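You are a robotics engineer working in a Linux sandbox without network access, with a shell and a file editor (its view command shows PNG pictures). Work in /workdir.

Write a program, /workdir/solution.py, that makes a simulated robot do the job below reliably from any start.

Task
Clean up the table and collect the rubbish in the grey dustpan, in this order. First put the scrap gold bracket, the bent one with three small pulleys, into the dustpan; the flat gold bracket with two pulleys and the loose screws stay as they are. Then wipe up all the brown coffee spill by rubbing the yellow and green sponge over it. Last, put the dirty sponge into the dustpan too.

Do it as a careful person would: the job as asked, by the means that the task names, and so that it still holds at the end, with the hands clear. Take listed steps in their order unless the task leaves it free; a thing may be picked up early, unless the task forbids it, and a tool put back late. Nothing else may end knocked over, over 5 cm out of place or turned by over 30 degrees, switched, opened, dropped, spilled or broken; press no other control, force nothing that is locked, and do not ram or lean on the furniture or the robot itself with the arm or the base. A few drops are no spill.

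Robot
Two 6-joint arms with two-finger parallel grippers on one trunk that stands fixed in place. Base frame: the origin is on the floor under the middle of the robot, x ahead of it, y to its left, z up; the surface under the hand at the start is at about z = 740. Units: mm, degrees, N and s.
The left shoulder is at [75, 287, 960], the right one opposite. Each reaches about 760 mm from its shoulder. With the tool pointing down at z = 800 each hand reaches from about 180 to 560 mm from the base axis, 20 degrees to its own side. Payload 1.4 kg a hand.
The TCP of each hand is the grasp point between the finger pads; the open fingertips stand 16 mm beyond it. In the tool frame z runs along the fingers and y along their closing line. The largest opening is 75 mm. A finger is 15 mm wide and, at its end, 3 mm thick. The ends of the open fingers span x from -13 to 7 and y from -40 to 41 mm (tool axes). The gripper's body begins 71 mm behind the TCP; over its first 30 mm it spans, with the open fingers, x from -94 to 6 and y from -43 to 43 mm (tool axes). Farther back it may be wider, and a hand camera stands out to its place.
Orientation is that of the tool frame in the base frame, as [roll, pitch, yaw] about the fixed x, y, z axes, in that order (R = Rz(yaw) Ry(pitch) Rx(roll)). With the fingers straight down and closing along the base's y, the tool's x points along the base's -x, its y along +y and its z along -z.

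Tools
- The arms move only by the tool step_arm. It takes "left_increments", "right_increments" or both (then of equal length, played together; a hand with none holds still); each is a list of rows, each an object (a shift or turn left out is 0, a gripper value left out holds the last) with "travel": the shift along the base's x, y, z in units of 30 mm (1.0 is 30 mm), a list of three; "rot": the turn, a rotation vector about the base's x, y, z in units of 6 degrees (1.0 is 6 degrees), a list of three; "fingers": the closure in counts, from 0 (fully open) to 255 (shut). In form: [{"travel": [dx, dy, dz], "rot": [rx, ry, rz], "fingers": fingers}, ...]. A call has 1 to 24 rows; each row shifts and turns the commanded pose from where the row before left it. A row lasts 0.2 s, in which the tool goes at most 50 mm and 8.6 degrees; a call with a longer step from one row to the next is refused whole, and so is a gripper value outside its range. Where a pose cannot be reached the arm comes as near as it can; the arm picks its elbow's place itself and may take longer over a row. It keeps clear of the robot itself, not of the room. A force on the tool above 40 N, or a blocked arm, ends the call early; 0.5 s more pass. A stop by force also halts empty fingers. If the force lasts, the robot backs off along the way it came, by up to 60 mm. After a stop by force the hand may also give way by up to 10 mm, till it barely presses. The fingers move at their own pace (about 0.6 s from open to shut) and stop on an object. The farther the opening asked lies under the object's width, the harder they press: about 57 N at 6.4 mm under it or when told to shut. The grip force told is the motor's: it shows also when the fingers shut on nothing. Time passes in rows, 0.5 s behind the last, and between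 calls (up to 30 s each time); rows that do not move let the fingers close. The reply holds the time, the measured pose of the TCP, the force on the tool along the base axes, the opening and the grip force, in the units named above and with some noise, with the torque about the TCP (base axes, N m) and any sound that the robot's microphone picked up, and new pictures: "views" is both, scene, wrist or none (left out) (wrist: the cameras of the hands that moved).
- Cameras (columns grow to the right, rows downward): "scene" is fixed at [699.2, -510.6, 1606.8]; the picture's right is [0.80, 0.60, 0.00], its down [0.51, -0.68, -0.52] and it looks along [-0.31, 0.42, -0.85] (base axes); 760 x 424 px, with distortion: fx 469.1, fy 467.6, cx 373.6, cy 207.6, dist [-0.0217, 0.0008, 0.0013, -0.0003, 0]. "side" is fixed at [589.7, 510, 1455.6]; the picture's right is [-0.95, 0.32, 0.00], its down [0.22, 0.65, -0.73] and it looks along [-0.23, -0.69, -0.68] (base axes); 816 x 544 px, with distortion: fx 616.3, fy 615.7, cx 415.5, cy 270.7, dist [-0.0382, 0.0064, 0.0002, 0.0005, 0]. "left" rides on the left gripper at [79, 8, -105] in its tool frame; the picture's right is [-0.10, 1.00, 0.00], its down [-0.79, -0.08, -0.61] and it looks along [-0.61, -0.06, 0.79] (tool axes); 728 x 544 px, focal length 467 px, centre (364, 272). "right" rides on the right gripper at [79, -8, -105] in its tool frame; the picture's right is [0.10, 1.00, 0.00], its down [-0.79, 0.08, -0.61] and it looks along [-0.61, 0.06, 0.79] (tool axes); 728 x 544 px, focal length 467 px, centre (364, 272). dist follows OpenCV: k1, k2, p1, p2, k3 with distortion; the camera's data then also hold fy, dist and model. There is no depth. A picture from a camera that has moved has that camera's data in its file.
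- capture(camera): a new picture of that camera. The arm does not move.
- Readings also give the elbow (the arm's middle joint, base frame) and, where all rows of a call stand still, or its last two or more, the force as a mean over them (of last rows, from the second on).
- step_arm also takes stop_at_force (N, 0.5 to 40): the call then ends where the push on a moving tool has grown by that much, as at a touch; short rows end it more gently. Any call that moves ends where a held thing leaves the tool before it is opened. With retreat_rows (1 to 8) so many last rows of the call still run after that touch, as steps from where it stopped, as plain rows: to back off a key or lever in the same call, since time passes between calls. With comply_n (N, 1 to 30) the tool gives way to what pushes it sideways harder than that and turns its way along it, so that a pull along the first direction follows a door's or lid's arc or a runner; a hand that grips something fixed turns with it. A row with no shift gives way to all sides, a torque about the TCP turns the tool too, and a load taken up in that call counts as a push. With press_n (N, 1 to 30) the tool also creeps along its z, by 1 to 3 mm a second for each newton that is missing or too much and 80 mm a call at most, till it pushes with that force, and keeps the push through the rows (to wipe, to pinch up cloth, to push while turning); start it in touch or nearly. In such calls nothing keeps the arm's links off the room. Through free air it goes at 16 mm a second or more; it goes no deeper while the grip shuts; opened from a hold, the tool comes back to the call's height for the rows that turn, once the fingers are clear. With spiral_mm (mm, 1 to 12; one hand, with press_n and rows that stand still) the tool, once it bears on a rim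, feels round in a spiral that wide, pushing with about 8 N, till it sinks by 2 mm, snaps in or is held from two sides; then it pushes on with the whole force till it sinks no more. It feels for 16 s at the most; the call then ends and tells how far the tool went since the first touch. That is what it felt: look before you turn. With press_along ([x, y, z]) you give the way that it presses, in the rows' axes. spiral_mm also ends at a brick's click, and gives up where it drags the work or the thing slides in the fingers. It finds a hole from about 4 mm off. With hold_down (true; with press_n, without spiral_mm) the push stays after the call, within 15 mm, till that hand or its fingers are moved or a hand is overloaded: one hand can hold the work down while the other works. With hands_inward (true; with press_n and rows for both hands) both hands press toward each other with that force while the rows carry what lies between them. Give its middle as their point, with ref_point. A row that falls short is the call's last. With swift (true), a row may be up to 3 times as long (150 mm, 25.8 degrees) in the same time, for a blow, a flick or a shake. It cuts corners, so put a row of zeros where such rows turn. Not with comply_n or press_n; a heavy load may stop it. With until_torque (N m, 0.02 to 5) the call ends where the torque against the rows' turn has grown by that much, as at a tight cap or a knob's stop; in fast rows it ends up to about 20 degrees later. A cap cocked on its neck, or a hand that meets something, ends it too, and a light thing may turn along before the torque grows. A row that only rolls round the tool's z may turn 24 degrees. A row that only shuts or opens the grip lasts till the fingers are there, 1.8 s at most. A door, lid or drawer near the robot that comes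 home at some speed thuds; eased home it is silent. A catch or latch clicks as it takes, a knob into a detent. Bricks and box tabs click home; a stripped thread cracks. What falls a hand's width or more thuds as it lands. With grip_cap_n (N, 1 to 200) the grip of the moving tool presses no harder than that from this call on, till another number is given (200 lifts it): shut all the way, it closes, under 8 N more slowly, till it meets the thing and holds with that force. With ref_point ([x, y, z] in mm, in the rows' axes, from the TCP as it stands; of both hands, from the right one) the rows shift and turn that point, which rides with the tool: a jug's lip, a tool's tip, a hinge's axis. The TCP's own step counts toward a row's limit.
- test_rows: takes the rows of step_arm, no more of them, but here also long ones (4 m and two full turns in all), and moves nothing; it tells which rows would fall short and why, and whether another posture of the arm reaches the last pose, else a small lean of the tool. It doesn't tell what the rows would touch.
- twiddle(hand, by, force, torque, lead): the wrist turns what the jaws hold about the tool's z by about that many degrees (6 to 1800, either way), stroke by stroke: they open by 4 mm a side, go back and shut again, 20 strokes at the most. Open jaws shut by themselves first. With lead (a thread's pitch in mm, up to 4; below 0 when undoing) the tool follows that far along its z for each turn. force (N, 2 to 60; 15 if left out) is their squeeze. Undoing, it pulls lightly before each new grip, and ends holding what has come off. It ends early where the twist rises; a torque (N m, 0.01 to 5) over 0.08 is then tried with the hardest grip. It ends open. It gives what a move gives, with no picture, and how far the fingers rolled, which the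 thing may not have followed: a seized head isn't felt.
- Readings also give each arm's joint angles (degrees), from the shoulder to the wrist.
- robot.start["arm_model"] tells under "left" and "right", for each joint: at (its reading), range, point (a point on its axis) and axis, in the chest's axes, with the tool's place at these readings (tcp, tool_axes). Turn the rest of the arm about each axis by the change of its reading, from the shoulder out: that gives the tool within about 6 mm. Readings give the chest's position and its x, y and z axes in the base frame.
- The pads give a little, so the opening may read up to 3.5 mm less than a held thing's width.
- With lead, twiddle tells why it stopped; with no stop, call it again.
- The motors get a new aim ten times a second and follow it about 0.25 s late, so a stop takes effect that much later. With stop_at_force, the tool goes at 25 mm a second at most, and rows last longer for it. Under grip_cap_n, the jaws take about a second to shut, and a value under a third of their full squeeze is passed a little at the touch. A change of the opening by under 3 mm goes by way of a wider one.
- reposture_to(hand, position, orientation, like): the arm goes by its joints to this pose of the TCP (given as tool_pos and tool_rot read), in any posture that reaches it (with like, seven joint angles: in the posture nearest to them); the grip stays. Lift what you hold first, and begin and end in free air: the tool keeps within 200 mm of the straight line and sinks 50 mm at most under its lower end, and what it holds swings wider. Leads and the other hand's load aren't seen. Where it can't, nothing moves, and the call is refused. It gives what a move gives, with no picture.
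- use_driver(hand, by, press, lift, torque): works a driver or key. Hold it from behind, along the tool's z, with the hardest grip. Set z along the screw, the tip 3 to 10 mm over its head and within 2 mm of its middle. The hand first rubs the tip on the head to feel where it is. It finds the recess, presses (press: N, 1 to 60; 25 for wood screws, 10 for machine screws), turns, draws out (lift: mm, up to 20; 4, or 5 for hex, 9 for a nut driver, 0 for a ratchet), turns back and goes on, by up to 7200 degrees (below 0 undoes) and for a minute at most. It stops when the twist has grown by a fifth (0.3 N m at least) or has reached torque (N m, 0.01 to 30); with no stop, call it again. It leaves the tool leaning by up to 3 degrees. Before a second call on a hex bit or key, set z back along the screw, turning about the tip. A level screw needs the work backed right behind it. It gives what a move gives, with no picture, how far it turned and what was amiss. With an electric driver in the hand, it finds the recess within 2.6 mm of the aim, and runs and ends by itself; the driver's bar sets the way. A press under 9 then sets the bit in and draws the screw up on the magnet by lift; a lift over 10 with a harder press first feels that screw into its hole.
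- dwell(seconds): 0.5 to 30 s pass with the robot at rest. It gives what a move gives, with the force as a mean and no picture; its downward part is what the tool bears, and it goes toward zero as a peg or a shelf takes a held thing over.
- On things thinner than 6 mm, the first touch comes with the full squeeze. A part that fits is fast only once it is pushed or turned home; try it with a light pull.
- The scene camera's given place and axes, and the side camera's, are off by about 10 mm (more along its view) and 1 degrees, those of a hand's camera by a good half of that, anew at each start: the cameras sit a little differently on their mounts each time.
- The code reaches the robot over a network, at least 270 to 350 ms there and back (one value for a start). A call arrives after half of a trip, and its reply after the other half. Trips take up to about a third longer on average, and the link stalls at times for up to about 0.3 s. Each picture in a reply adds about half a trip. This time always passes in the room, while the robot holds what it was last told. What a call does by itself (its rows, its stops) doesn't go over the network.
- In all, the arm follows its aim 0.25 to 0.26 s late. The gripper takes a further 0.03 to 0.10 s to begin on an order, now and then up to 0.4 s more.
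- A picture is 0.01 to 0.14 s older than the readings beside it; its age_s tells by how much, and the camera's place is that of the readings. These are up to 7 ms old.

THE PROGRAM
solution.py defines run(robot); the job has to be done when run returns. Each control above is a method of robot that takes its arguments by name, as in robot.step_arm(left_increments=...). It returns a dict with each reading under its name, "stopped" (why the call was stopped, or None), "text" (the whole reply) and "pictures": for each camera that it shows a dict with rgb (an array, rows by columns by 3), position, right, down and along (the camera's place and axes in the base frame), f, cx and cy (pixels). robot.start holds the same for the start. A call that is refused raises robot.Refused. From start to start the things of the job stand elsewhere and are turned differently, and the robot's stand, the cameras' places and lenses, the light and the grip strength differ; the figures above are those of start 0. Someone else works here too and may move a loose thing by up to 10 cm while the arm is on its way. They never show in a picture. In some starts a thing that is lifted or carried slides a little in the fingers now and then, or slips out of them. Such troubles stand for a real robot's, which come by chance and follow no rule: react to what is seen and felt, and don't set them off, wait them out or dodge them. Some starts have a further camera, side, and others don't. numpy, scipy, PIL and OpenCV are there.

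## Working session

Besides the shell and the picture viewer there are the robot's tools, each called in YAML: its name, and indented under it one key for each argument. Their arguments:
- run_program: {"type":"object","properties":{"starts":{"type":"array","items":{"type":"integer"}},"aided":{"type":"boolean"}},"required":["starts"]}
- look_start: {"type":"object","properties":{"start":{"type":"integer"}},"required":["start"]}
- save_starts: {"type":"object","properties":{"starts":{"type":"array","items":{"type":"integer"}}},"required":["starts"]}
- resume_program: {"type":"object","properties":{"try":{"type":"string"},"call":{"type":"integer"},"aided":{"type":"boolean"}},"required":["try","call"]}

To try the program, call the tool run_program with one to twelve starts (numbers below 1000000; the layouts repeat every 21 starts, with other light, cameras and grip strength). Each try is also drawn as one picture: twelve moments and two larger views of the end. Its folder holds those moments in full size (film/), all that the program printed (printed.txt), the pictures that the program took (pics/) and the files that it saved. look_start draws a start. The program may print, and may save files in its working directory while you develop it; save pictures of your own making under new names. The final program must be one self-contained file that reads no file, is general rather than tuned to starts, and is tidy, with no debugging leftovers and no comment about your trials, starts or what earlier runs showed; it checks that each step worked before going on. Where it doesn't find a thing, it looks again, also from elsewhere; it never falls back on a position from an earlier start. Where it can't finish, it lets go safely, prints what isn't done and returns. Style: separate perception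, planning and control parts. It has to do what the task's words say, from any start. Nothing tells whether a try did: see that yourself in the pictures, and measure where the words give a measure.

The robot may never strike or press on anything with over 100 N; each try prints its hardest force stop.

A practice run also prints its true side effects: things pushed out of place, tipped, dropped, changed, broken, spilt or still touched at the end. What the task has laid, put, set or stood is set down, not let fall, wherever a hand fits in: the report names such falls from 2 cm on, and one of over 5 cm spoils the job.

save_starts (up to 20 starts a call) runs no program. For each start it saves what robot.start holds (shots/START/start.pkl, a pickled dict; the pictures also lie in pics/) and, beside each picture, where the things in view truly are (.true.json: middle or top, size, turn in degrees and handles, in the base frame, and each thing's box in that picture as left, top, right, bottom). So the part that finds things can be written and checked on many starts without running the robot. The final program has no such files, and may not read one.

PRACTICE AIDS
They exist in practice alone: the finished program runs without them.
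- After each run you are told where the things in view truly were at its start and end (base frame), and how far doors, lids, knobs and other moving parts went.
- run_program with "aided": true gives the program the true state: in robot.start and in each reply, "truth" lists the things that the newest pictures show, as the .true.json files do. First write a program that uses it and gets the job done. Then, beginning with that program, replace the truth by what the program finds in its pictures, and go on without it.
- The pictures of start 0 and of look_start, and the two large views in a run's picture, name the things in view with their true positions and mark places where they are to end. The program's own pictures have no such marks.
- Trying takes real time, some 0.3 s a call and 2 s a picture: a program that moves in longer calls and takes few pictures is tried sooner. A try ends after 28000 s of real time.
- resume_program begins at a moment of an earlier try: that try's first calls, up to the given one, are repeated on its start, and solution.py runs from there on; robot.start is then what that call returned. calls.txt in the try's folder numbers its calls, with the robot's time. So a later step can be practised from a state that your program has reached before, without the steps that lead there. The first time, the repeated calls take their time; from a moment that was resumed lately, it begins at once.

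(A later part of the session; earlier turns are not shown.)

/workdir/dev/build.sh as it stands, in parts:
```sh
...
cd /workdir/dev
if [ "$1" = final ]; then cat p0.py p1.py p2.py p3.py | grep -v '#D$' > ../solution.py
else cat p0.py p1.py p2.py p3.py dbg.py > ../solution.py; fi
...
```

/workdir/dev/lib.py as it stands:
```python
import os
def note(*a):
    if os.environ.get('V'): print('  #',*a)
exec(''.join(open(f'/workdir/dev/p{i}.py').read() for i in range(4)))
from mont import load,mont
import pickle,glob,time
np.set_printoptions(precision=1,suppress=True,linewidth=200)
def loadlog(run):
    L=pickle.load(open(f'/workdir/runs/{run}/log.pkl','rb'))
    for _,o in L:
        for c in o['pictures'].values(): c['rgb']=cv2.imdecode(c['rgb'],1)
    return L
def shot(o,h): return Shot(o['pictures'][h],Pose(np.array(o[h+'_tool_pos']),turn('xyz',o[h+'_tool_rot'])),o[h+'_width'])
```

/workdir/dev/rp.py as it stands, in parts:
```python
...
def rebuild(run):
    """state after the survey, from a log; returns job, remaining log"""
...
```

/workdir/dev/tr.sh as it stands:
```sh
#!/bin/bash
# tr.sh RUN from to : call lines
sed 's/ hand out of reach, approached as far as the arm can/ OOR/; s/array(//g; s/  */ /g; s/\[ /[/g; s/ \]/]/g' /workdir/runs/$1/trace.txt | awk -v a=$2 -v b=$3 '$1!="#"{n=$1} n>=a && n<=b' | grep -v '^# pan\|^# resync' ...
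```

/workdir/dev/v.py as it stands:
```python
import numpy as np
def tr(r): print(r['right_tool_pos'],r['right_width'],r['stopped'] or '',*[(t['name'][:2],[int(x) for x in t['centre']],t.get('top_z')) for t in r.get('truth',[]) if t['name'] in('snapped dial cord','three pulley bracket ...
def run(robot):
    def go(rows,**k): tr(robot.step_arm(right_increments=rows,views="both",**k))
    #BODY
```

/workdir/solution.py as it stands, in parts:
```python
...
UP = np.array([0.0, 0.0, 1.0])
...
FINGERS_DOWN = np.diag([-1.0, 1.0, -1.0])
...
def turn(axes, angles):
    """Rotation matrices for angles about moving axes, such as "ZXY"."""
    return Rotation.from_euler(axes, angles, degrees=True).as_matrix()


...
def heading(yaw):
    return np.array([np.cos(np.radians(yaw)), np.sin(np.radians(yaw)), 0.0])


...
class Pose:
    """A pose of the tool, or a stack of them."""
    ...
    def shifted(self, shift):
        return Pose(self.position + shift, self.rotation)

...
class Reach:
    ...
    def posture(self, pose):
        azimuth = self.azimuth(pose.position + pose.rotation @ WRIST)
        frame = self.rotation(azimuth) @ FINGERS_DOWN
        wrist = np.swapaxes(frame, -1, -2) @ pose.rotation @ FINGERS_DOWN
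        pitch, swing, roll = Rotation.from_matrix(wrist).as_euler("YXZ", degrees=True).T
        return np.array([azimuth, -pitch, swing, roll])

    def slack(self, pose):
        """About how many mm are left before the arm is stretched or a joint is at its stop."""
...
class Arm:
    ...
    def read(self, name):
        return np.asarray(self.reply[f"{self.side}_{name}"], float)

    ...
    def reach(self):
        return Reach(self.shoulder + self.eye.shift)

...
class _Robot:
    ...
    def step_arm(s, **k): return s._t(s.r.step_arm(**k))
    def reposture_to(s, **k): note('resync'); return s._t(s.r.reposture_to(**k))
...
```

```bash
cd /workdir/dev; ./tr.sh 032_start46 47 48 120 | head -3; cat > g10.py <<'E'
from rp import *
job,_=rebuild('032_start46'); a=job.arms[0]; a.eye.shift*=0
T=np.array([668,-160,880.]); out=[]
for az,pitch,d in ((-75,50,150),(-45,50,150),(-70,25,170)):
    Rm=turn('ZY',[az,-pitch])@FINGERS_DOWN; s=turn('Y',-18)@UP
    P=Pose(T-Rm@(a.eye.mount+d*s),Rm); print(P.position,a.reach.slack(P)); 
    while a.reach.slack(P)<3: P=P.shifted(-5*heading(a.reach.posture(P)[0]))
    print(P.position)
    out.append((P.position.round(1).tolist(),Rotation.from_matrix(Rm).as_euler('xyz',degrees=True).round(1).tolist()))
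open('../solution.py','w').write(open('v.py').read().replace('#BODY',f'''for p,o in {out}:
        robot.reposture_to(hand="left",position=p,orientation=o); tr(robot.step_arm(left_increments=[{{}}],views="wrist"))'''))
E
python g10.py
```

```text
47 r t 82.7 n 13 p [666.2 -176.7 891.1] e [-1.9 -0.5 -15.8] [-0.2 1.1 0.] f [-1. -0.9 -3.1] w 5.3 27.8 sl 7 
48 r t 83.8 n 1 p [666.3 -177. 891.1] e [-1.8 -0.8 -15.8] [-0.2 1. -0.1] f [-0.5 0.2 -2.5] w 5.3 28.0 sl 7 
# check bracket held 0.15 w 5.3 None in hand [-11.9 -0.9 27.1] thought [3.2 -0. 13.5]
[ 654.9 -155.   932.1] -117.6884824391957
[545.  -85.6 932.1]
[ 654.1 -162.3  932.1] -90.40307387775965
[ 574.1 -102.3  932.1]
[ 657.6 -164.8  945.3] -210.5073939089832
[473.  -27.5 945.3]
```

```bash
cd /workdir/dev; sed -i 's/T=np.array(\[668,-160,880.\])/T=np.array([498,-100,885.])/; s/((-75,50,150),(-45,50,150),(-70,25,170))/((-100,55,150),(-45,55,150),(-75,70,150))/' g10.py; sed -i "s/f'''for p,o in/f'''go([{{\"travel\":[-170\/30\/16,60\/30\/16,0]}}]*16)\n    for p,o in/" g10.py; python g10.py
```

```text
[489.  -85.5 936.2] 7.138952021673333
[489.  -85.5 936.2]
[481.  -99.1 936.2] 77.61383533692063
[481.  -99.1 936.2]
[480.4 -78.3 931.1] 106.15310156959693
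[480.4 -78.3 931.1]
```

resume_program:
  try: "032_start46"
  call: 47
  aided: true

```text
start 46: the program crashed; ended at 89 s after 2 calls; force stops 0; side effects: dial cord long was pushed out of place; pulley bracket corner is still touched; dust sponge was laid on the spill, not wiped over it; picture: runs/033_start46/film.png
truly, at the start (base frame, mm): three pulley bracket middle [671.0, -167.0, 753.0], turned 95.0 degrees; dustpan middle [425.0, -386.0, 772.0], turned 91.0 degrees; sponge middle [406.0, 97.0, 756.0]; 5 mm pan head screw middle [592.0, -11.0, 742.0], turned 93.0 degrees; 7 mm pan head screw middle [592.0, -23.0, 742.0], turned -39.0 degrees; sorting tray middle [628.0, -385.0, 750.0], turned -90.0 degrees; 5 mm pan head screw middle [599.0, -10.0, 742.0], turned 68.0 degrees; 7 mm pan head screw middle [598.0, -22.0, 742.0], turned -36.0 degrees; 8 mm pan head screw middle [606.0, 3.0, 746.0], turned 52.0 degrees; snapped dial cord middle [647.0, -96.0, 751.0]; 12.2 mm crowned washer middle [607.0, 2.0, 743.0], turned -19.0 degrees; 5 mm pan head screw middle [620.0, -55.0, 742.0], turned 107.0 degrees; 5 mm pan head screw middle [603.0, -19.0, 742.0], turned 174.0 degrees; 7 mm pan head screw middle [604.0, -14.0, 742.0], turned 114.0 degrees; 5 mm pan head screw middle [604.0, -26.0, 742.0], turned 119.0 degrees; split washer middle [629.0, -66.0, 740.0], turned -28.0 degrees
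truly, at the end (base frame, mm): three pulley bracket middle [511.0, -101.0, 891.0], turned 83.0 degrees; dustpan middle [425.0, -386.0, 772.0], turned 91.0 degrees; sponge middle [406.0, 97.0, 756.0]; dial cord pulley middle [505.0, -122.0, 882.0], turned to -2.4 degrees (shut 0.0, open 360.0); dial cord pulley middle [508.0, -106.0, 885.0], turned to -0.4 degrees (shut 0.0, open 360.0); dial cord pulley middle [519.0, -105.0, 893.0], turned to -518.9 degrees (shut 0.0, open 360.0); snapped dial cord middle [493.0, -74.0, 820.0]; snapped dial cord middle [549.0, -80.0, 804.0]; dial cord spring middle [523.0, -79.0, 767.0], turned -8.0 degrees; 7 mm pan head screw middle [592.0, -23.0, 742.0], turned -39.0 degrees; 7 mm pan head screw middle [598.0, -22.0, 742.0], turned -36.0 degrees; 5 mm pan head screw middle [620.0, -55.0, 742.0], turned 107.0 degrees; 5 mm pan head screw middle [604.0, -26.0, 742.0], turned 119.0 degrees; 5 mm pan head screw middle [597.0, -15.0, 742.0], turned -8.0 degrees; 5 mm pan head screw middle [592.0, -11.0, 742.0], turned 93.0 degrees; split washer middle [629.0, -66.0, 740.0], turned -28.0 degrees
truly, parts that move: dial cord pulley turns from 0 (shut) to 360 (open) degrees: -0 at the start, -0 to -0 on the way, -0 at the end; dial cord pulley turns from 0 (shut) to 360 (open) degrees: -0 at the start, -0 to -0 on the way, -0 at the end; dial cord pulley turns from 0 (shut) to 360 (open) degrees: -0 at the start, -0 to -0 on the way, -0 at the end; dial cord pulley turns from 0 (shut) to 360 (open) degrees: 0 at the start, 0 to 0 on the way, 0 at the end; dial cord pulley turns from 0 (shut) to 360 (open) degrees: -0.2 at the start, -0.2 to -0.2 on the way, -0.2 at the end; dial cord pulley turns from 0 (shut) to 360 (open) degrees: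 -0.7 at the start, -0.7 to -0.7 on the way, -0.7 at the end; dial cord pulley turns from 0 (shut) to 360 (open) degrees: -259.9 at the start, -260 to -259.9 on the way, -260 at the end; dial cord pulley turns from 0 (shut) to 360 (open) degrees: -2.4 at the start, -2.4 to -2.4 on the way, -2.4 at the end
[496.5, -117.0, 901.5] 5.3  ('th', [511, -101, 891], None) ('sn', [498, -77, 819], 880.0) ('sn', [556, -85, 807], 833.0)
Traceback (most recent call last):
  File "solution.py", line 7, in run
    robot.reposture_to(hand="left",position=p,orientation=o); tr(robot.step_arm(left_increments=[{}],views="wrist"))
    ~~~~~~~~~~~~~~~~~~^^^^^^^^^^^^^^^^^^^^^^^^^^^^^^^^^^^^^^
Refused: it found no way there; nothing moved
```

```bash
cd /workdir/dev; ls; wc -l p0.py p1.py p2.py p3.py; cat build.sh; cat mk.sh
```

```text
b1.py
b2.py
b3.py
bak
base.py
bs.sh
build.sh
c1.py
c2.py
c3.py
camerr.py
dbg.py
e1.py
e2.py
e3.py
e4.py
e5.py
e6.py
e7.py
e8.py
ed.py
f1.py
f2.py
f3.py
g1.py
g10.py
g2.py
g3.py
g4.py
g5.py
g6.py
g7.py
g8.py
g9.py
lib.py
mk.sh
mm.py
mock.py
mont.py
nt.sh
overview.py
p0.py
p1.py
p2.py
p3.py
pan.py
pics
rp.py
s1.py
s2.py
s3.py
sight.pkl
sp.py
t.py
t2.py
t3.py
t4.py
t5.py
t6.py
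t7.py
tr.sh
trace.txt
v.py
v1.py
v2.py
v3.py
  324 p0.py
  471 p1.py
  337 p2.py
  615 p3.py
 1747 total
#!/bin/bash
cd /workdir/dev
if [ "$1" = final ]; then cat p0.py p1.py p2.py p3.py | grep -v '#D$' > ../solution.py
else cat p0.py p1.py p2.py p3.py dbg.py > ../solution.py; fi
if [ "$1" = bracket ]; then cat >> ../solution.py <<'P'
def _only(self):
    print(self.persist(self.survey), self.persist(lambda: self.put_in_pan(BRACKET)))
Cleanup.run = _only
P
fi
python -m py_compile ../solution.py && wc -l ../solution.py
#!/bin/bash
cd /workdir/dev; printf '%s\n' "$@" | OMP_NUM_THREADS=1 xargs -P2 -I{} sh -c 'python mock.py {} 2>&1 | uniq | cut -c1-150 | sed "s/Done: the bracket.*/DONE/" | tr "\n" "|" > /tmp/mk_{}.txt; echo >> /tmp/mk_{}.txt'; for a in "$@"; do cat /tmp/mk_$a.txt; done
rm -rf /tmp/mock*
```

```bash
cd /workdir/dev; cat p0.py; cat p3.py
```

```text
"""Cleans up a workbench with a two-armed robot.

The bent three-pulley bracket goes into the dustpan, the coffee is rubbed up with the sponge, and
the sponge follows the bracket. Units are mm, degrees and N, in the robot's base frame.
"""
from contextlib import suppress
from dataclasses import dataclass, replace
from typing import Callable

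import cv2
import numpy as np
from scipy.ndimage import maximum_filter1d
from scipy.optimize import least_squares, minimize
from scipy.spatial.transform import Rotation

TABLE_Z = 740.0
WORK_LOW, WORK_HIGH = np.array([220.0, -640.0]), np.array([790.0, 520.0])
UP = np.array([0.0, 0.0, 1.0])
LEVEL = np.array([1.0, 1.0, 0.0])

# The arm's links, and places on the hand in tool axes.
SHOULDER_OFFSET, UPPER_ARM, FOREARM, WRIST_LINK = 20.0, 264.0, 252.3, 74.0
FINGERS_DOWN = np.diag([-1.0, 1.0, -1.0])
WRIST = np.array([-44.3, 0.0, -166.0])
WRIST_MOTORS = np.array([[0.0, 0.0, -WRIST_LINK], [0.0, 0.0, 0.0], [-70.0, 0.0, 0.0]])
CAMERA = np.array([79.0, 0.0, -105.0])
PAD_MIDDLE = np.array([-4.0, 0.0, 4.0])
# The edges of a finger's pad: outward normal and distance from the TCP.
PAD_EDGES = np.array([[1, 0, 0, 7.5], [0, 0, 1, 16], [-0.81, 0, 0.585, 19.1]])
OPEN_FINGERTIPS = np.array([[8.0, -40.0, 16.0], [8.0, 40.0, 16.0]])
FULL_OPENING = 75.0
# Cuts through a finger: z, least x, greatest x, thickness.
FINGER_CUTS = np.array([[-64, -92, 9, 28], [-46, -92, 9, 26], [-20, -38, 8, 15], [16, -12, 7, 3]])

SPONGE_SIZE = (94.0, 64.0, 32.0)
SPONGE_CORNER = 7.5
BRACKET_SIZE = (56.0, 28.0, 27.0)
# The bent bracket's outline is wider than this, the flat one's slimmer.
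BENT_WIDTH = 21.0
# Its sheet metal as ranges of x, y and z: first the square tube at one end, then that tube's lug.
BRACKET_BOXES = (((0, 25), (3, 11.5), (0, 13.5)), ((24, 27), (4, 11), (13, 20)),
                 ((-11, -3), (3, 4), (0, 21)), ((-11, -3), (3, 11), (21, 22)),
                 ((-27, 0), (3, 4), (7, 14)), ((-26, -16), (-8, 3), (7, 8)),
                 ((-3, 8), (-13, 3), (12, 13)), ((-12, 0), (-2, 3), (1, 13)))
BRACKET_PULLEYS = ((-1, -9, 16), (-21, -5, 4))
PULLEY_RADIUS, TUBE_WIDTH = 7.2, 8.5
# The tilts and rolls in which it can come to rest.
BRACKET_RESTS = ((0, 0), (0, -90), (8, 167), (10, 54))
CLUTTER_HEIGHT = 22.0

# The dustpan in its own axes: x runs from the handle to the lip, z up from the table.
PAN_FRONT, PAN_LIP, PAN_SLOPE, PAN_BACK, PAN_HANDLE = 171.0, 129.0, 8.0, -43.0, -171.0
PAN_HALF_WIDTH, PAN_HANDLE_HALF_WIDTH = 121.0, 12.0
PAN_FLOOR, PAN_WALL, PAN_HANDLE_BOTTOM, PAN_HANDLE_TOP = 3.0, 55.0, 41.0, 64.0

# Leaning fingers skid outward on the bench by this much times the sine of their lean.
SKID = 13.0
PINCH_STEP = 5.0
RANGE_DOUBT = 3.0
PULLEY_CLEARANCE = 4.0
HOVER_CLEARANCE = 20.0
TRAVEL_CLEARANCE = 25.0
LIFT_HEIGHT = 72.0
# Lifted straight up this high, a thing sheds a cord that has caught on it.
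SHEDDING_HEIGHT = 160.0
WIPE_OVERLAP = 16.0
# The gap left to the dustpan's handle; it narrows with each pass that leaves coffee under it.
HANDLE_GAPS = (18.0, 8.0, -2.0, -12.0, -20.0)
# How far under the table's surface the soft arm is aimed while it rubs.
WIPE_DEPTH = 12.0
PINCH_FORCE, GRIP_FORCE = 6.0, 25.0
ROWS_PER_CALL = 24
ATTEMPTS = 8


# --------------------------------------------------------------------------------------------------
# Geometry
# --------------------------------------------------------------------------------------------------

def turn(axes, angles):
    """Rotation matrices for angles about moving axes, such as "ZXY"."""
    return Rotation.from_euler(axes, angles, degrees=True).as_matrix()


def turn_by(vector):
    return Rotation.from_rotvec(vector, degrees=True).as_matrix()


def heading(yaw):
    return np.array([np.cos(np.radians(yaw)), np.sin(np.radians(yaw)), 0.0])


def bearing(offset):
    return np.degrees(np.arctan2(offset[..., 1], offset[..., 0]))


def apart(a, b):
    """The distance between places as seen from above."""
    return np.linalg.norm(np.asarray(a)[..., :2] - np.asarray(b)[..., :2], axis=-1)


def nearest(things, place):
    return min(things, key=lambda thing: apart(thing.centre, place), default=None)


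def skew(a, b):
    """The signed angle between two lines, given by their directions."""
    return (a - b + 90) % 180 - 90


def at_height(point, z):
    return np.array([point[0], point[1], z], float)


def combinations(*values):
    return np.stack(np.meshgrid(*values, indexing="ij"), -1).reshape(-1, len(values)).astype(float)


def in_work_area(point):
    return bool(np.all(point[:2] > WORK_LOW) and np.all(point[:2] < WORK_HIGH))


def flat_area(points):
    return cv2.contourArea(np.float32(points[:, :2]))


def flat_hull(points):
    return points[cv2.convexHull(np.float32(points[:, :2]), returnPoints=False)[:, 0]]


def widened(corners, margin):
    """The corners of a convex part that has grown sideways by a margin."""
    rim = np.array([margin * heading(yaw) for yaw in range(0, 360, 45)])
    return np.vstack(corners + rim[:, None]) if margin else corners


class Grid:
    """A top-down raster of a part of the table: rows run along x, columns along y."""

    def __init__(self, low, high, cell):
        self.low, self.cell = np.asarray(low, float), cell
        self.shape = tuple(np.ceil((high - self.low) / cell).astype(int))
        self.xy = self.low + cell * np.moveaxis(np.indices(self.shape), 0, -1)

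    def points(self, z=TABLE_Z):
        return np.dstack([self.xy, np.full(self.shape, z)])

    def filled(self, outline):
        corners = np.rint((outline[:, :2] - self.low) / self.cell)[:, ::-1]
        return cv2.fillConvexPoly(np.zeros(self.shape, np.uint8), corners.astype(np.int32, "C"), 1) > 0

    def sample(self, layer, points):
        index = np.rint((points[..., :2] - self.low) / self.cell).astype(int)
        index = np.clip(index, 0, np.array(self.shape) - 1)
        return layer[index[..., 0], index[..., 1]]


BENCH = Grid(WORK_LOW, WORK_HIGH, 2.5)


@dataclass
class Pose:
    """A pose of the tool, or a stack of them."""

    position: np.ndarray
    rotation: np.ndarray

    def __getitem__(self, index):
        return Pose(self.position[index], self.rotation[index])

    def shifted(self, shift):
        return Pose(self.position + shift, self.rotation)

    def turned(self, rotation, about):
        return Pose(about + rotation @ (self.position - about), rotation @ self.rotation)

    def drawn_back(self, height):
        """Moved back along the fingers until it stands that much higher."""
        return self.shifted(self.rotation[..., 2] * height / self.rotation[..., 2:, 2])

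    def to_base(self, points):
        return self.position[..., None, :] + points @ np.swapaxes(self.rotation, -1, -2)

    def to_tool(self, points):
        return (points - self.position) @ self.rotation

    def pad_depth(self, points):
        """How far points lie within the outline of the finger pads; negative outside."""
        local = (points - self.position[..., None, :]) @ self.rotation
        return np.min(PAD_EDGES[:, 3] - local @ PAD_EDGES[:, :3].T, axis=-1)

    def tip_rise(self, travel):
        """How far the lower fingertip rises while slanted fingers close by that much."""
        return np.abs(self.rotation[..., 2:, 1]) * travel / 2 * UP

    def centring_shift(self, point):
        """The level shift that brings a point midway between the fingers."""
        closing = self.rotation[..., 1]
        beside = np.sum(closing * (point - self.position), axis=-1, keepdims=True)
        return closing * LEVEL * beside / (1 - closing[..., 2:] ** 2)

    def way_to(self, other):
        """The shift and the rotation vector that lead to another pose."""
        rotation = Rotation.from_matrix(other.rotation @ self.rotation.T)
        return other.position - self.position, rotation.as_rotvec(degrees=True)


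@dataclass
class Thing:
    """An upright box round something seen; yaw is the direction of its length.

    Where more is known of it, shape holds its convex parts in the box's axes.
    """

    centre: np.ndarray
    yaw: float
    size: tuple
    whole: bool = True
    shape: tuple = ()

    def parts(self):
        axes = turn("Z", self.yaw)
        return [self.centre + part @ axes.T for part in self.shape]

    def points(self, count=2):
        unit = combinations(*[np.linspace(-0.5, 0.5, count)] * 2, [-0.5, 0.5])
        return self.centre + (unit * self.size) @ turn("Z", self.yaw).T

    def inside(self, points):
        """How far places lie within its outline; negative outside."""
        local = (points - self.centre) @ turn("Z", self.yaw)
        return np.min(np.array(self.size[:2]) / 2 - np.abs(local[..., :2]), axis=-1)


@dataclass
class Spill:
    centre: np.ndarray
    outline: np.ndarray
    dirt: np.ndarray  # places that are still to be wiped

    @classmethod
    def around(cls, points):
        outline = flat_hull(points)
        moments = cv2.moments(np.float32(outline[:, :2]))
        middle = np.array([moments["m10"], moments["m01"]]) / moments["m00"]
        return cls(at_height(middle, TABLE_Z), outline, BENCH.points()[BENCH.filled(outline)])

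    def surroundings(self, radius):
        return Grid(self.centre[:2] - radius, self.centre[:2] + radius + 0.5, 1.0)


@dataclass
class Dustpan:
    origin: np.ndarray
    yaw: float

    @classmethod
    def at(cls, x, y, yaw):
        return cls(np.array([x, y, TABLE_Z]), yaw)

    def to_base(self, points):
        return self.origin + np.asarray(points, float) @ turn("Z", self.yaw).T

    def to_own(self, points):
        return (points - self.origin) @ turn("Z", self.yaw)

    def holds(self, point):
        x, y, _ = self.to_own(point)
        return PAN_BACK < x < PAN_LIP and abs(y) < PAN_HALF_WIDTH

    def stands_like(self, other):
        return apart(self.parts()[0], other.parts()[0]).mean() < 20

    def parts(self, margin=0.0):
        """The corners of its body, its handle and its lip, widened by a margin."""
        sides = (-PAN_HALF_WIDTH, PAN_HALF_WIDTH)
        profile = ((PAN_FRONT, 0), (PAN_SLOPE, PAN_WALL), (PAN_BACK, PAN_WALL), (PAN_BACK, 0))
        body = [(x, y, z) for x, z in profile for y in sides]
        ends = ((PAN_BACK, PAN_HANDLE_BOTTOM + 7), (PAN_HANDLE, PAN_HANDLE_TOP - 7))
        handle = [(x, y * PAN_HANDLE_HALF_WIDTH, z + rise)
                  for x, z in ends for y, rise in ((-1, 0), (1, 0), (0, -7), (0, 7))]
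        lip = [(x, y, 1) for x in (PAN_LIP, PAN_FRONT) for y in sides]
        return [widened(self.to_base(part), margin) for part in (body, handle, lip)]

    def parts_before(self, place, eye):
        """Those of its parts that stand near the line of sight to a place."""
        line = np.linspace(place, eye, 12)[3:, :2]
        return [part for part in self.parts(margin=5)
                if max(cv2.pointPolygonTest(np.float32(flat_hull(part)[:, :2]), tuple(point), True)
                       for point in line) > -15]

    def heights(self, points, with_handle=True):
        """How far its walls and its handle rise over the table at these places."""
        own = self.to_own(points)
        x, y = own[..., 0], np.abs(own[..., 1])
        body = (x > PAN_BACK) & (x < PAN_FRONT) & (y < PAN_HALF_WIDTH)
        side = np.interp(x, [PAN_SLOPE, PAN_FRONT], [PAN_WALL, PAN_FLOOR])
        handle = (x > PAN_HANDLE) & (x <= PAN_BACK) & (y < PAN_HANDLE_HALF_WIDTH) & with_handle
        parts = [handle, body & (x < PAN_BACK + 12), body & (y > PAN_HALF_WIDTH - 5), body]
        return np.select(parts, [PAN_HANDLE_TOP, PAN_WALL, side, PAN_FLOOR])


def finger_points(opening, side):
    """Points on the faces of one finger, in tool axes."""
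    points = []
    for z in (16, 8, 0, -10, -20, -33, -46, -64):
        least, most, thickness = (np.interp(z, FINGER_CUTS[:, 0], cut) for cut in FINGER_CUTS.T[1:])
        across = np.linspace(least, most, 2 + int((most - least) / 14))
        points.append(combinations(across, side * (opening / 2 + np.array([0, thickness])), [z]))
    return np.vstack(points)


def hand_parts(opening):
    """Points on the two fingers, the gripper's body, the wrist and the camera, in tool axes."""
    body = combinations(np.linspace(-94, 8, 4), np.linspace(-66, 66, 5), [-62, -85])
    wrist = combinations([-85, -10], [-40, 40], [-85, -240])
    camera = np.vstack([combinations([72, 100], [-22, 0, 22], [-100, -128]), [[20, 0, -130]]])
    return [finger_points(opening, -1), finger_points(opening, 1), body, wrist, camera]


def hand_points(opening):
    return np.vstack(hand_parts(opening))


# --------------------------------------------------------------------------------------------------
# Control
# --------------------------------------------------------------------------------------------------

class Trouble(Exception):
    """A step went wrong in a way that another attempt may mend."""


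# A fit that breaks down on a poor picture is a setback like any other.
SETBACKS = (Trouble, ArithmeticError, ValueError, cv2.error)


class Arm:
    """One arm's readings, the pose that it was last told, and its simple moves."""

    def __init__(self, robot, side):
        self.robot, self.side, self.reply = robot, side, robot.start
        joints = robot.start["arm_model"][side]["point"]
        self.shoulder = at_height(joints[0], joints[1][2]) + robot.start["chest position"]
        self.command = self.reading
        self.eye = HandEye(self._shot(), self.shoulder)
        self.grasp = None

    def read(self, name):
        return np.asarray(self.reply[f"{self.side}_{name}"], float)

    @property
    def reach(self):
        return Reach(self.shoulder + self.eye.shift)

    @property
    def reading(self):
        return Pose(self.read("tool_pos"), turn("xyz", self.read("tool_rot")))

    @property
    def pose(self):
        return self.eye.corrected(self.reading)

    @property
    def aim(self):
        return self.eye.corrected(self.command)

    @property
    def opening(self):
        return float(self.read("width"))

    def feels_load(self):
        return self.opening > 3 and self.read("grip_force") > 2.5

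    def sees_load(self):
        view = self.look()
        between = self.pose.to_base(combinations([-25, 35], [-15, 15], [0, 25]))
        share = np.mean((view.gold() | view.green())[view.silhouette(between) > 0])
        check(self.grasp.kind.name, None, f"held {share:.2f} w {self.opening}", view, self)  #D
        return share > 0.05 and self.read("grip_force") > 2.5

    def parts(self):
        """Convex parts that enclose the arm and its hand."""
        frame = self.reach.rotation(*self.reach.posture(self.pose)[:2])
        wrist = self.pose.to_base(WRIST) + WRIST_MOTORS @ frame.T
        links = ([self.reach.base, self.read("elbow")], [self.read("elbow"), wrist[0]], wrist)
        cube = combinations(*[[-45, 45]] * 3) @ frame.T
        return ([self.pose.to_base(part) for part in hand_parts(self.opening)]
                + [np.vstack([joint + cube for joint in link]) for link in links])
< truncated lines 389-620 >
...hat does not see it is used no more."""
        centres = zip(self.camera_shifts, [follow_spill(view, self.spill) for view in self.clear_views()])
        shifts = {name: self.camera_shifts[name] + self.spill.centre - centre
                  for name, centre in centres if centre is not None}
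        self.camera_shifts = shifts or self.camera_shifts

    def survey(self):
        """Finds the dustpan and the spill, and makes all the cameras agree on the spill's place."""
        self.pan = next(self.search(find_dustpans), None)
        self.spill = self.spill or next(self.search(find_spills), None)
        if self.pan is None or self.spill is None:
            raise Trouble(f"the {'dustpan' if self.spill else 'spill'} was not found")
        for arm in self.arms:
            looks = ((370, 0.3), (370, -0.3), (290, 0.0), (220, 0.0))
            shots = [self.shoot(arm, self.spill.centre, *look) for look in looks]
            arm.eye.seat_camera(shots)
            if not arm.eye.level(shots, self.spill):
                self.spill = None
                raise Trouble(f"the {arm.side} hand's camera did not see the spill")
            self.spill = complete_spill(arm.eye.view(shots[-1]), self.spill)
        self.align_fixed_cameras()
        self.note_pan(self.clear_views())

    # ---- Picking up and setting down

    def best_grasp(self, arm, kind, thing, plan_uses):
        grasps = plan_grasps(arm.reach, kind, thing, self.terrain(without=kind), self.failed_grasps)
        return choose_grasp(grasps, lambda grasp: plan_uses(arm, grasp))

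    def examine(self, arm, kind, place, lenience=0.0):
        """Looks closely at a thing and at what lies round it."""
        for _ in range(3):
            view = self.look_at(arm, place)
            thing = nearest(self.recognise(kind, view, lenience), place)
            if thing is None:
                return None
            if thing.whole and apart(thing.centre, place) < 45:
                break
            place = thing.centre
        self.map_clutter(view, thing)
        self.things[kind] = thing
        check(kind.name, thing, "examine", view)  #D
        return thing

    def locate(self, kind, arm=None):
        """Finds a thing and measures it with the given hand's camera, or with the nearer hand's."""
        for rough in self.search(lambda view: self.recognise(kind, view, lenience=3.0)):
            check(kind.name, rough, "rough")  #D
            looker = arm or self.arm_near(rough.centre)
            thing = self.examine(looker, kind, rough.centre)
            if thing:
                return looker, thing
        raise Trouble(f"the {kind.name} was not found")

    def resight(self, arm, grasp, doubt):
        """Moves a grasp to where its thing now appears; the hand's height is in doubt by that much."""
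        view, last = arm.look(), grasp.thing
        if not self.pan.holds(last.centre):
            view.hide(self.pan.parts_before(last.centre, view.origin), 2)
            if view.share_in_sight(last) < 0.45:
                check(grasp.kind.name, last, "blind", view)  #D
                return grasp
        seen = nearest(grasp.kind.find(view, last), last.centre)
        check(grasp.kind.name, seen, "servo", view)  #D
        offset = seen.centre - last.centre if seen else np.full(3, np.inf)
        if np.linalg.norm(offset) > 30 or abs(offset[2]) > 6 * doubt or abs(skew(seen.yaw, last.yaw)) > 15:
            raise Trouble(f"the {grasp.kind.name} is no longer where it was seen")
        # Its apparent size tells its distance, which is weighed against the hand's height.
        ray = (seen.centre - view.origin) / np.linalg.norm(seen.centre - view.origin)
        offset -= ray * offset[2] * ray[2] / (ray[2] ** 2 + (doubt / RANGE_DOUBT) ** 2)
        arm.eye.sag += offset[2]
        note("offset", offset, skew(seen.yaw, last.yaw))  #D
        return grasp.moved(last.centre + offset, last.yaw + skew(seen.yaw, last.yaw))

    def straddle(self, arm, grasp):
        """Sets the open fingertips on the bench on both sides of a thing; gives the thing."""
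        kind, hover = grasp.kind, grasp.thing.size[2] + HOVER_CLEARANCE
        self.send(arm, grasp.pose.drawn_back(hover + 22), grasp.grip.opening)
        lead = -kind.tip_height * UP if kind.tip_height else -SKID * grasp.pose.rotation[:, 2] * LEVEL
        for attempt in range(4):
            arm.follow([grasp.pose.drawn_back(hover)], stride=12.0)
            grasp = self.resight(arm, grasp, doubt=7.0)
            height = arm.lower(grasp.pose.shifted(lead), grasp.pose.rotation[:, 2])
            note("touch", height, arm.eye.sag)  #D
            if height + arm.eye.sag > 17:
                raise Trouble(f"the fingers met something on their way down to the {kind.name}")
            arm.eye.sag += height
            grasp = self.resight(arm, grasp, doubt=1.2)
            miss = (grasp.pose.position - arm.pose.position) * LEVEL
            note("miss", miss @ turn("Z", grasp.thing.yaw))  #D
            along = miss - arm.pose.centring_shift(arm.pose.position + miss)
            if np.linalg.norm(along) < grasp.grip.tolerance + attempt / 2:
                return grasp.thing
            lead = lead + miss / 2
            arm.withdraw()
        raise Trouble(f"the fingers could not be set beside the {kind.name}")

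    def pick_up(self, arm, grasp):
        show_grasp(self, arm, grasp)  #D
        kind, thing = grasp.kind, self.straddle(arm, grasp)
        if kind.tip_height:
            arm.rise(kind.tip_height)
        else:
            arm.pinch(grasp.grip.opening)
        arm.set_fingers(grasp.squeezed)
        centre = thing.centre - arm.pose.centring_shift(thing.centre)
        arm.grasp = replace(grasp, pose=arm.pose, thing=replace(thing, centre=centre))
        if not arm.feels_load():
            arm.let_go()
            raise Trouble(f"the fingers missed the {kind.name}")
        self.things.pop(kind, None)
        crowded = self.clutter[thing.inside(BENCH.points()) > -12].any()
        note("crowded", crowded)  #D
        arm.withdraw(SHEDDING_HEIGHT if crowded and kind is BRACKET else LIFT_HEIGHT)
        self.check_load(arm)

    def check_load(self, arm):
        if not arm.sees_load():
            name = arm.grasp.kind.name
            if arm.feels_load():
                self.put_back(arm)
            else:
                arm.let_go()
            raise Trouble(f"the {name} is not in the hand")

    def carry(self, arm, plan_uses):
        """Brings the held thing over the best place for it."""
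        spots = plan_uses(arm, arm.grasp)
        if not spots:
            self.put_back(arm)
            raise Trouble("no free place is within reach")
        show_grasp(self, arm, spots[0])  #D
        self.send(arm, spots[0].pose)
        self.check_load(arm)
        return spots[0]

    def set_down(self, arm, spot):
        height = arm.lower(spot.pose, -UP)
        note("set down", height)  #D
        if height > 25:
            raise Trouble(f"the {spot.kind.name} met something on its way down")
        self.things[spot.kind] = spot.thing
        arm.rise(3.0)
        arm.let_go()

    def put_back(self, arm):
        self.send(arm, arm.grasp.pose)
        self.set_down(arm, arm.grasp)

    # ---- What can be done with a grasp

    def spots_in_pan(self, arm, grasp):
        places = pan_places(self.pan, grasp.kind)
        return plan_set_downs(arm.reach, grasp, places, self.terrain(without=grasp.kind))

    def spots_to_pass_on(self, arm, grasp):
        """Free, dry places between the arms, where the other hand can take the thing."""
        terrain = self.terrain(without=grasp.kind)
        wet = BENCH.filled(self.spill.outline) & (len(self.spill.dirt) > 0)
        places = free_places(self.terrain(without=grasp.kind, avoided=wet), self.spill.centre)
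        spots = [replace(spot, cost=spot.cost + taking.cost)
                 for spot in plan_set_downs(arm.reach, grasp, places, terrain)
                 for taking in plan_grasps(self.other(arm).reach, spot.kind, spot.thing, terrain)[:1]]
        return sorted(spots, key=lambda spot: spot.cost)

    def spots_aside(self, arm, grasp):
        """Places that leave the other hand room to look at the spill."""
        place = self.spill.centre + [0, np.copysign(240, arm.shoulder[1]), 0]
        return plan_set_downs(arm.reach, grasp, place[None], self.terrain())

    def wipes(self, arm, grasp):
        gap = HANDLE_GAPS[min(self.wiping_passes, len(HANDLE_GAPS) - 1)]
        ground = self.terrain(without=SPONGE, with_handle=False)
        return plan_wipes(arm.reach, grasp, self.spill, self.pan, gap, ground)

    def take(self, kind, plan_uses):
        """Gets a thing into a hand that can make the given use of it, by way of the bench if need be."""
        holder = next((arm for arm in self.arms if arm.grasp), None)
        for _ in range(3):
            if holder and plan_uses(holder, holder.grasp):
                return holder
            if holder:
                self.set_down(holder, self.carry(holder, self.spots_to_pass_on))
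            looker, thing = self.locate(kind, holder and self.other(holder))
            self.pan_is_in_place()
            for uses in (plan_uses, self.spots_to_pass_on):
                options = [(arm, self.best_grasp(arm, kind, thing, uses)) for arm in self.arms]
                options = [(arm, grasp) for arm, grasp in options if grasp]
                if options:
                    break
            else:
                raise Trouble(f"the {kind.name} is out of reach")
            holder, grasp = min(options, key=lambda pair: pair[1].cost)
            if holder is not looker:
                thing = self.examine(holder, kind, thing.centre) or thing
                grasp = self.best_grasp(holder, kind, thing, uses) or grasp
            try:
                self.pick_up(holder, grasp)
            except Trouble:
                self.failed_grasps.append(grasp)
                raise
        raise Trouble(f"no way was found to hold the {kind.name}")

    # ---- The steps of the job

    def lies_in_pan(self, kind):
        self.pan_is_in_place()
        place = self.things[kind].centre
        thing = self.examine(self.arm_near(place), kind, place, lenience=5.0)
        return thing is not None and self.pan.holds(thing.centre)

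    def put_in_pan(self, kind):
        arm = self.take(kind, self.spots_in_pan)
        spot = self.carry(arm, self.spots_in_pan)
        if not self.pan_is_in_place():
            spot = self.carry(arm, self.spots_in_pan)
        self.set_down(arm, spot)
        if not self.lies_in_pan(kind):
            raise Trouble(f"the {kind.name} is not seen in the dustpan")

    def rub(self, arm, wipe, rounds=3):
        """Rubs from stroke end to stroke end, aiming beyond each by what the hand fell short of it."""
        self.send(arm, wipe.entry)
        self.check_load(arm)
        height = arm.lower(wipe.entry, -UP)
        note("rub touch", height)  #D
        if abs(height) > 14:
            self.put_back(arm)
            raise Trouble("the sponge has shifted in the fingers")
        ends, press = wipe.stroke_ends, (height - WIPE_DEPTH) * UP
        leads = np.tile(press, (len(ends.position), 1))
        try:
            for index in list(range(len(leads))) * rounds:
                arm.follow([ends[index].shifted(leads[index])], stride=20.0)
                leads[index] += 0.9 * (ends[index].position - arm.pose.position) * LEVEL
                leads[index, :2] = leads[index, :2].clip(-28, 28)
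                note("stroke", index, arm.pose.position - ends[index].position)  #D
        finally:
            arm.follow([wipe.entry.shifted(height * UP)], stride=20.0)
        arm.withdraw()

    def stains(self, arm):
        """What a hand's camera still finds of the spill, from more sides if some of it is hidden."""
        found = []
        for aside in (0.0, 0.35, -0.35):
            view = arm.eye.view(self.shoot(arm, self.spill.centre, 260, aside))
            view.hide(self.pan.parts(margin=4) + self.other(arm).parts(), 2)
            stains, in_sight = find_stains(view, self.spill)
            show_stains(view, self.spill, stains, in_sight)  #D
            found.append(stains[::1 + len(stains) // 300])
            if in_sight > 0.97:
                break
        return np.vstack(found)

    def wipe(self):
        arm = self.take(SPONGE, self.wipes)
        wipe = self.wipes(arm, arm.grasp)[0]
        note("wipe", wipe.cost, "entry", wipe.entry.position, wipe.stroke_ends.position[:, :2].ravel(), arm.reach.posture(wipe.entry))  #D
        self.rub(arm, wipe)
        self.wiping_passes += 1
        self.carry(arm, self.spots_aside)
        self.pan_is_in_place()
        self.spill.dirt = self.stains(self.other(arm))
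        if len(self.spill.dirt):
            stained = BENCH.filled(flat_hull(self.spill.dirt))
            self.clutter &= ~grown(stained, 6 * self.wiping_passes)
            raise Trouble("some coffee is left on the table")

    def recover(self):
        """Frees the hands after trouble; what is still held stays held."""
        for arm in self.arms:
            if arm.grasp and not arm.feels_load():
                lifted = arm.pose.position[2] > arm.grasp.pose.position[2] + 15
                if not (lifted and arm.sees_load()):
                    arm.let_go()
            arm.withdraw()
            if not arm.grasp:
                arm.eye.sag = 0.0

    def persist(self, step):
        """Tries a step until it works; gives the last trouble if it never does."""
        trouble = None
        for _ in range(ATTEMPTS):
            try:
                if trouble:
                    self.recover()
                step()
                return None
            except SETBACKS as setback:
                trouble = setback
                if not isinstance(setback, Trouble): traceback.print_exc()  #D
                print("TROUBLE", trouble); note("TROUBLE", trouble)  #D
        return trouble

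    def clear_hands(self):
        for arm in self.arms:
            if arm.grasp:
                self.put_back(arm)
            self.rest(arm)

    def run(self):
        steps = [("survey the bench", self.survey),
                 ("put the bent bracket into the dustpan", lambda: self.put_in_pan(BRACKET)),
                 ("wipe up the coffee", self.wipe),
                 ("put the sponge into the dustpan", lambda: self.put_in_pan(SPONGE))]
        for index, (_, step) in enumerate(steps):
            trouble = self.persist(step)
            if trouble:
                print(f"Not done: {'; '.join(name for name, _ in steps[index:])} ({trouble}).")
                break
        else:
            print("Done: the bracket and the sponge lie in the dustpan and the coffee is wiped up.")
        final_look(self)  #D
        trouble = self.persist(self.clear_hands)
        if trouble:
            print(f"Not done: clear the hands ({trouble}).")


def run(robot):
    Cleanup(robot).run()
```

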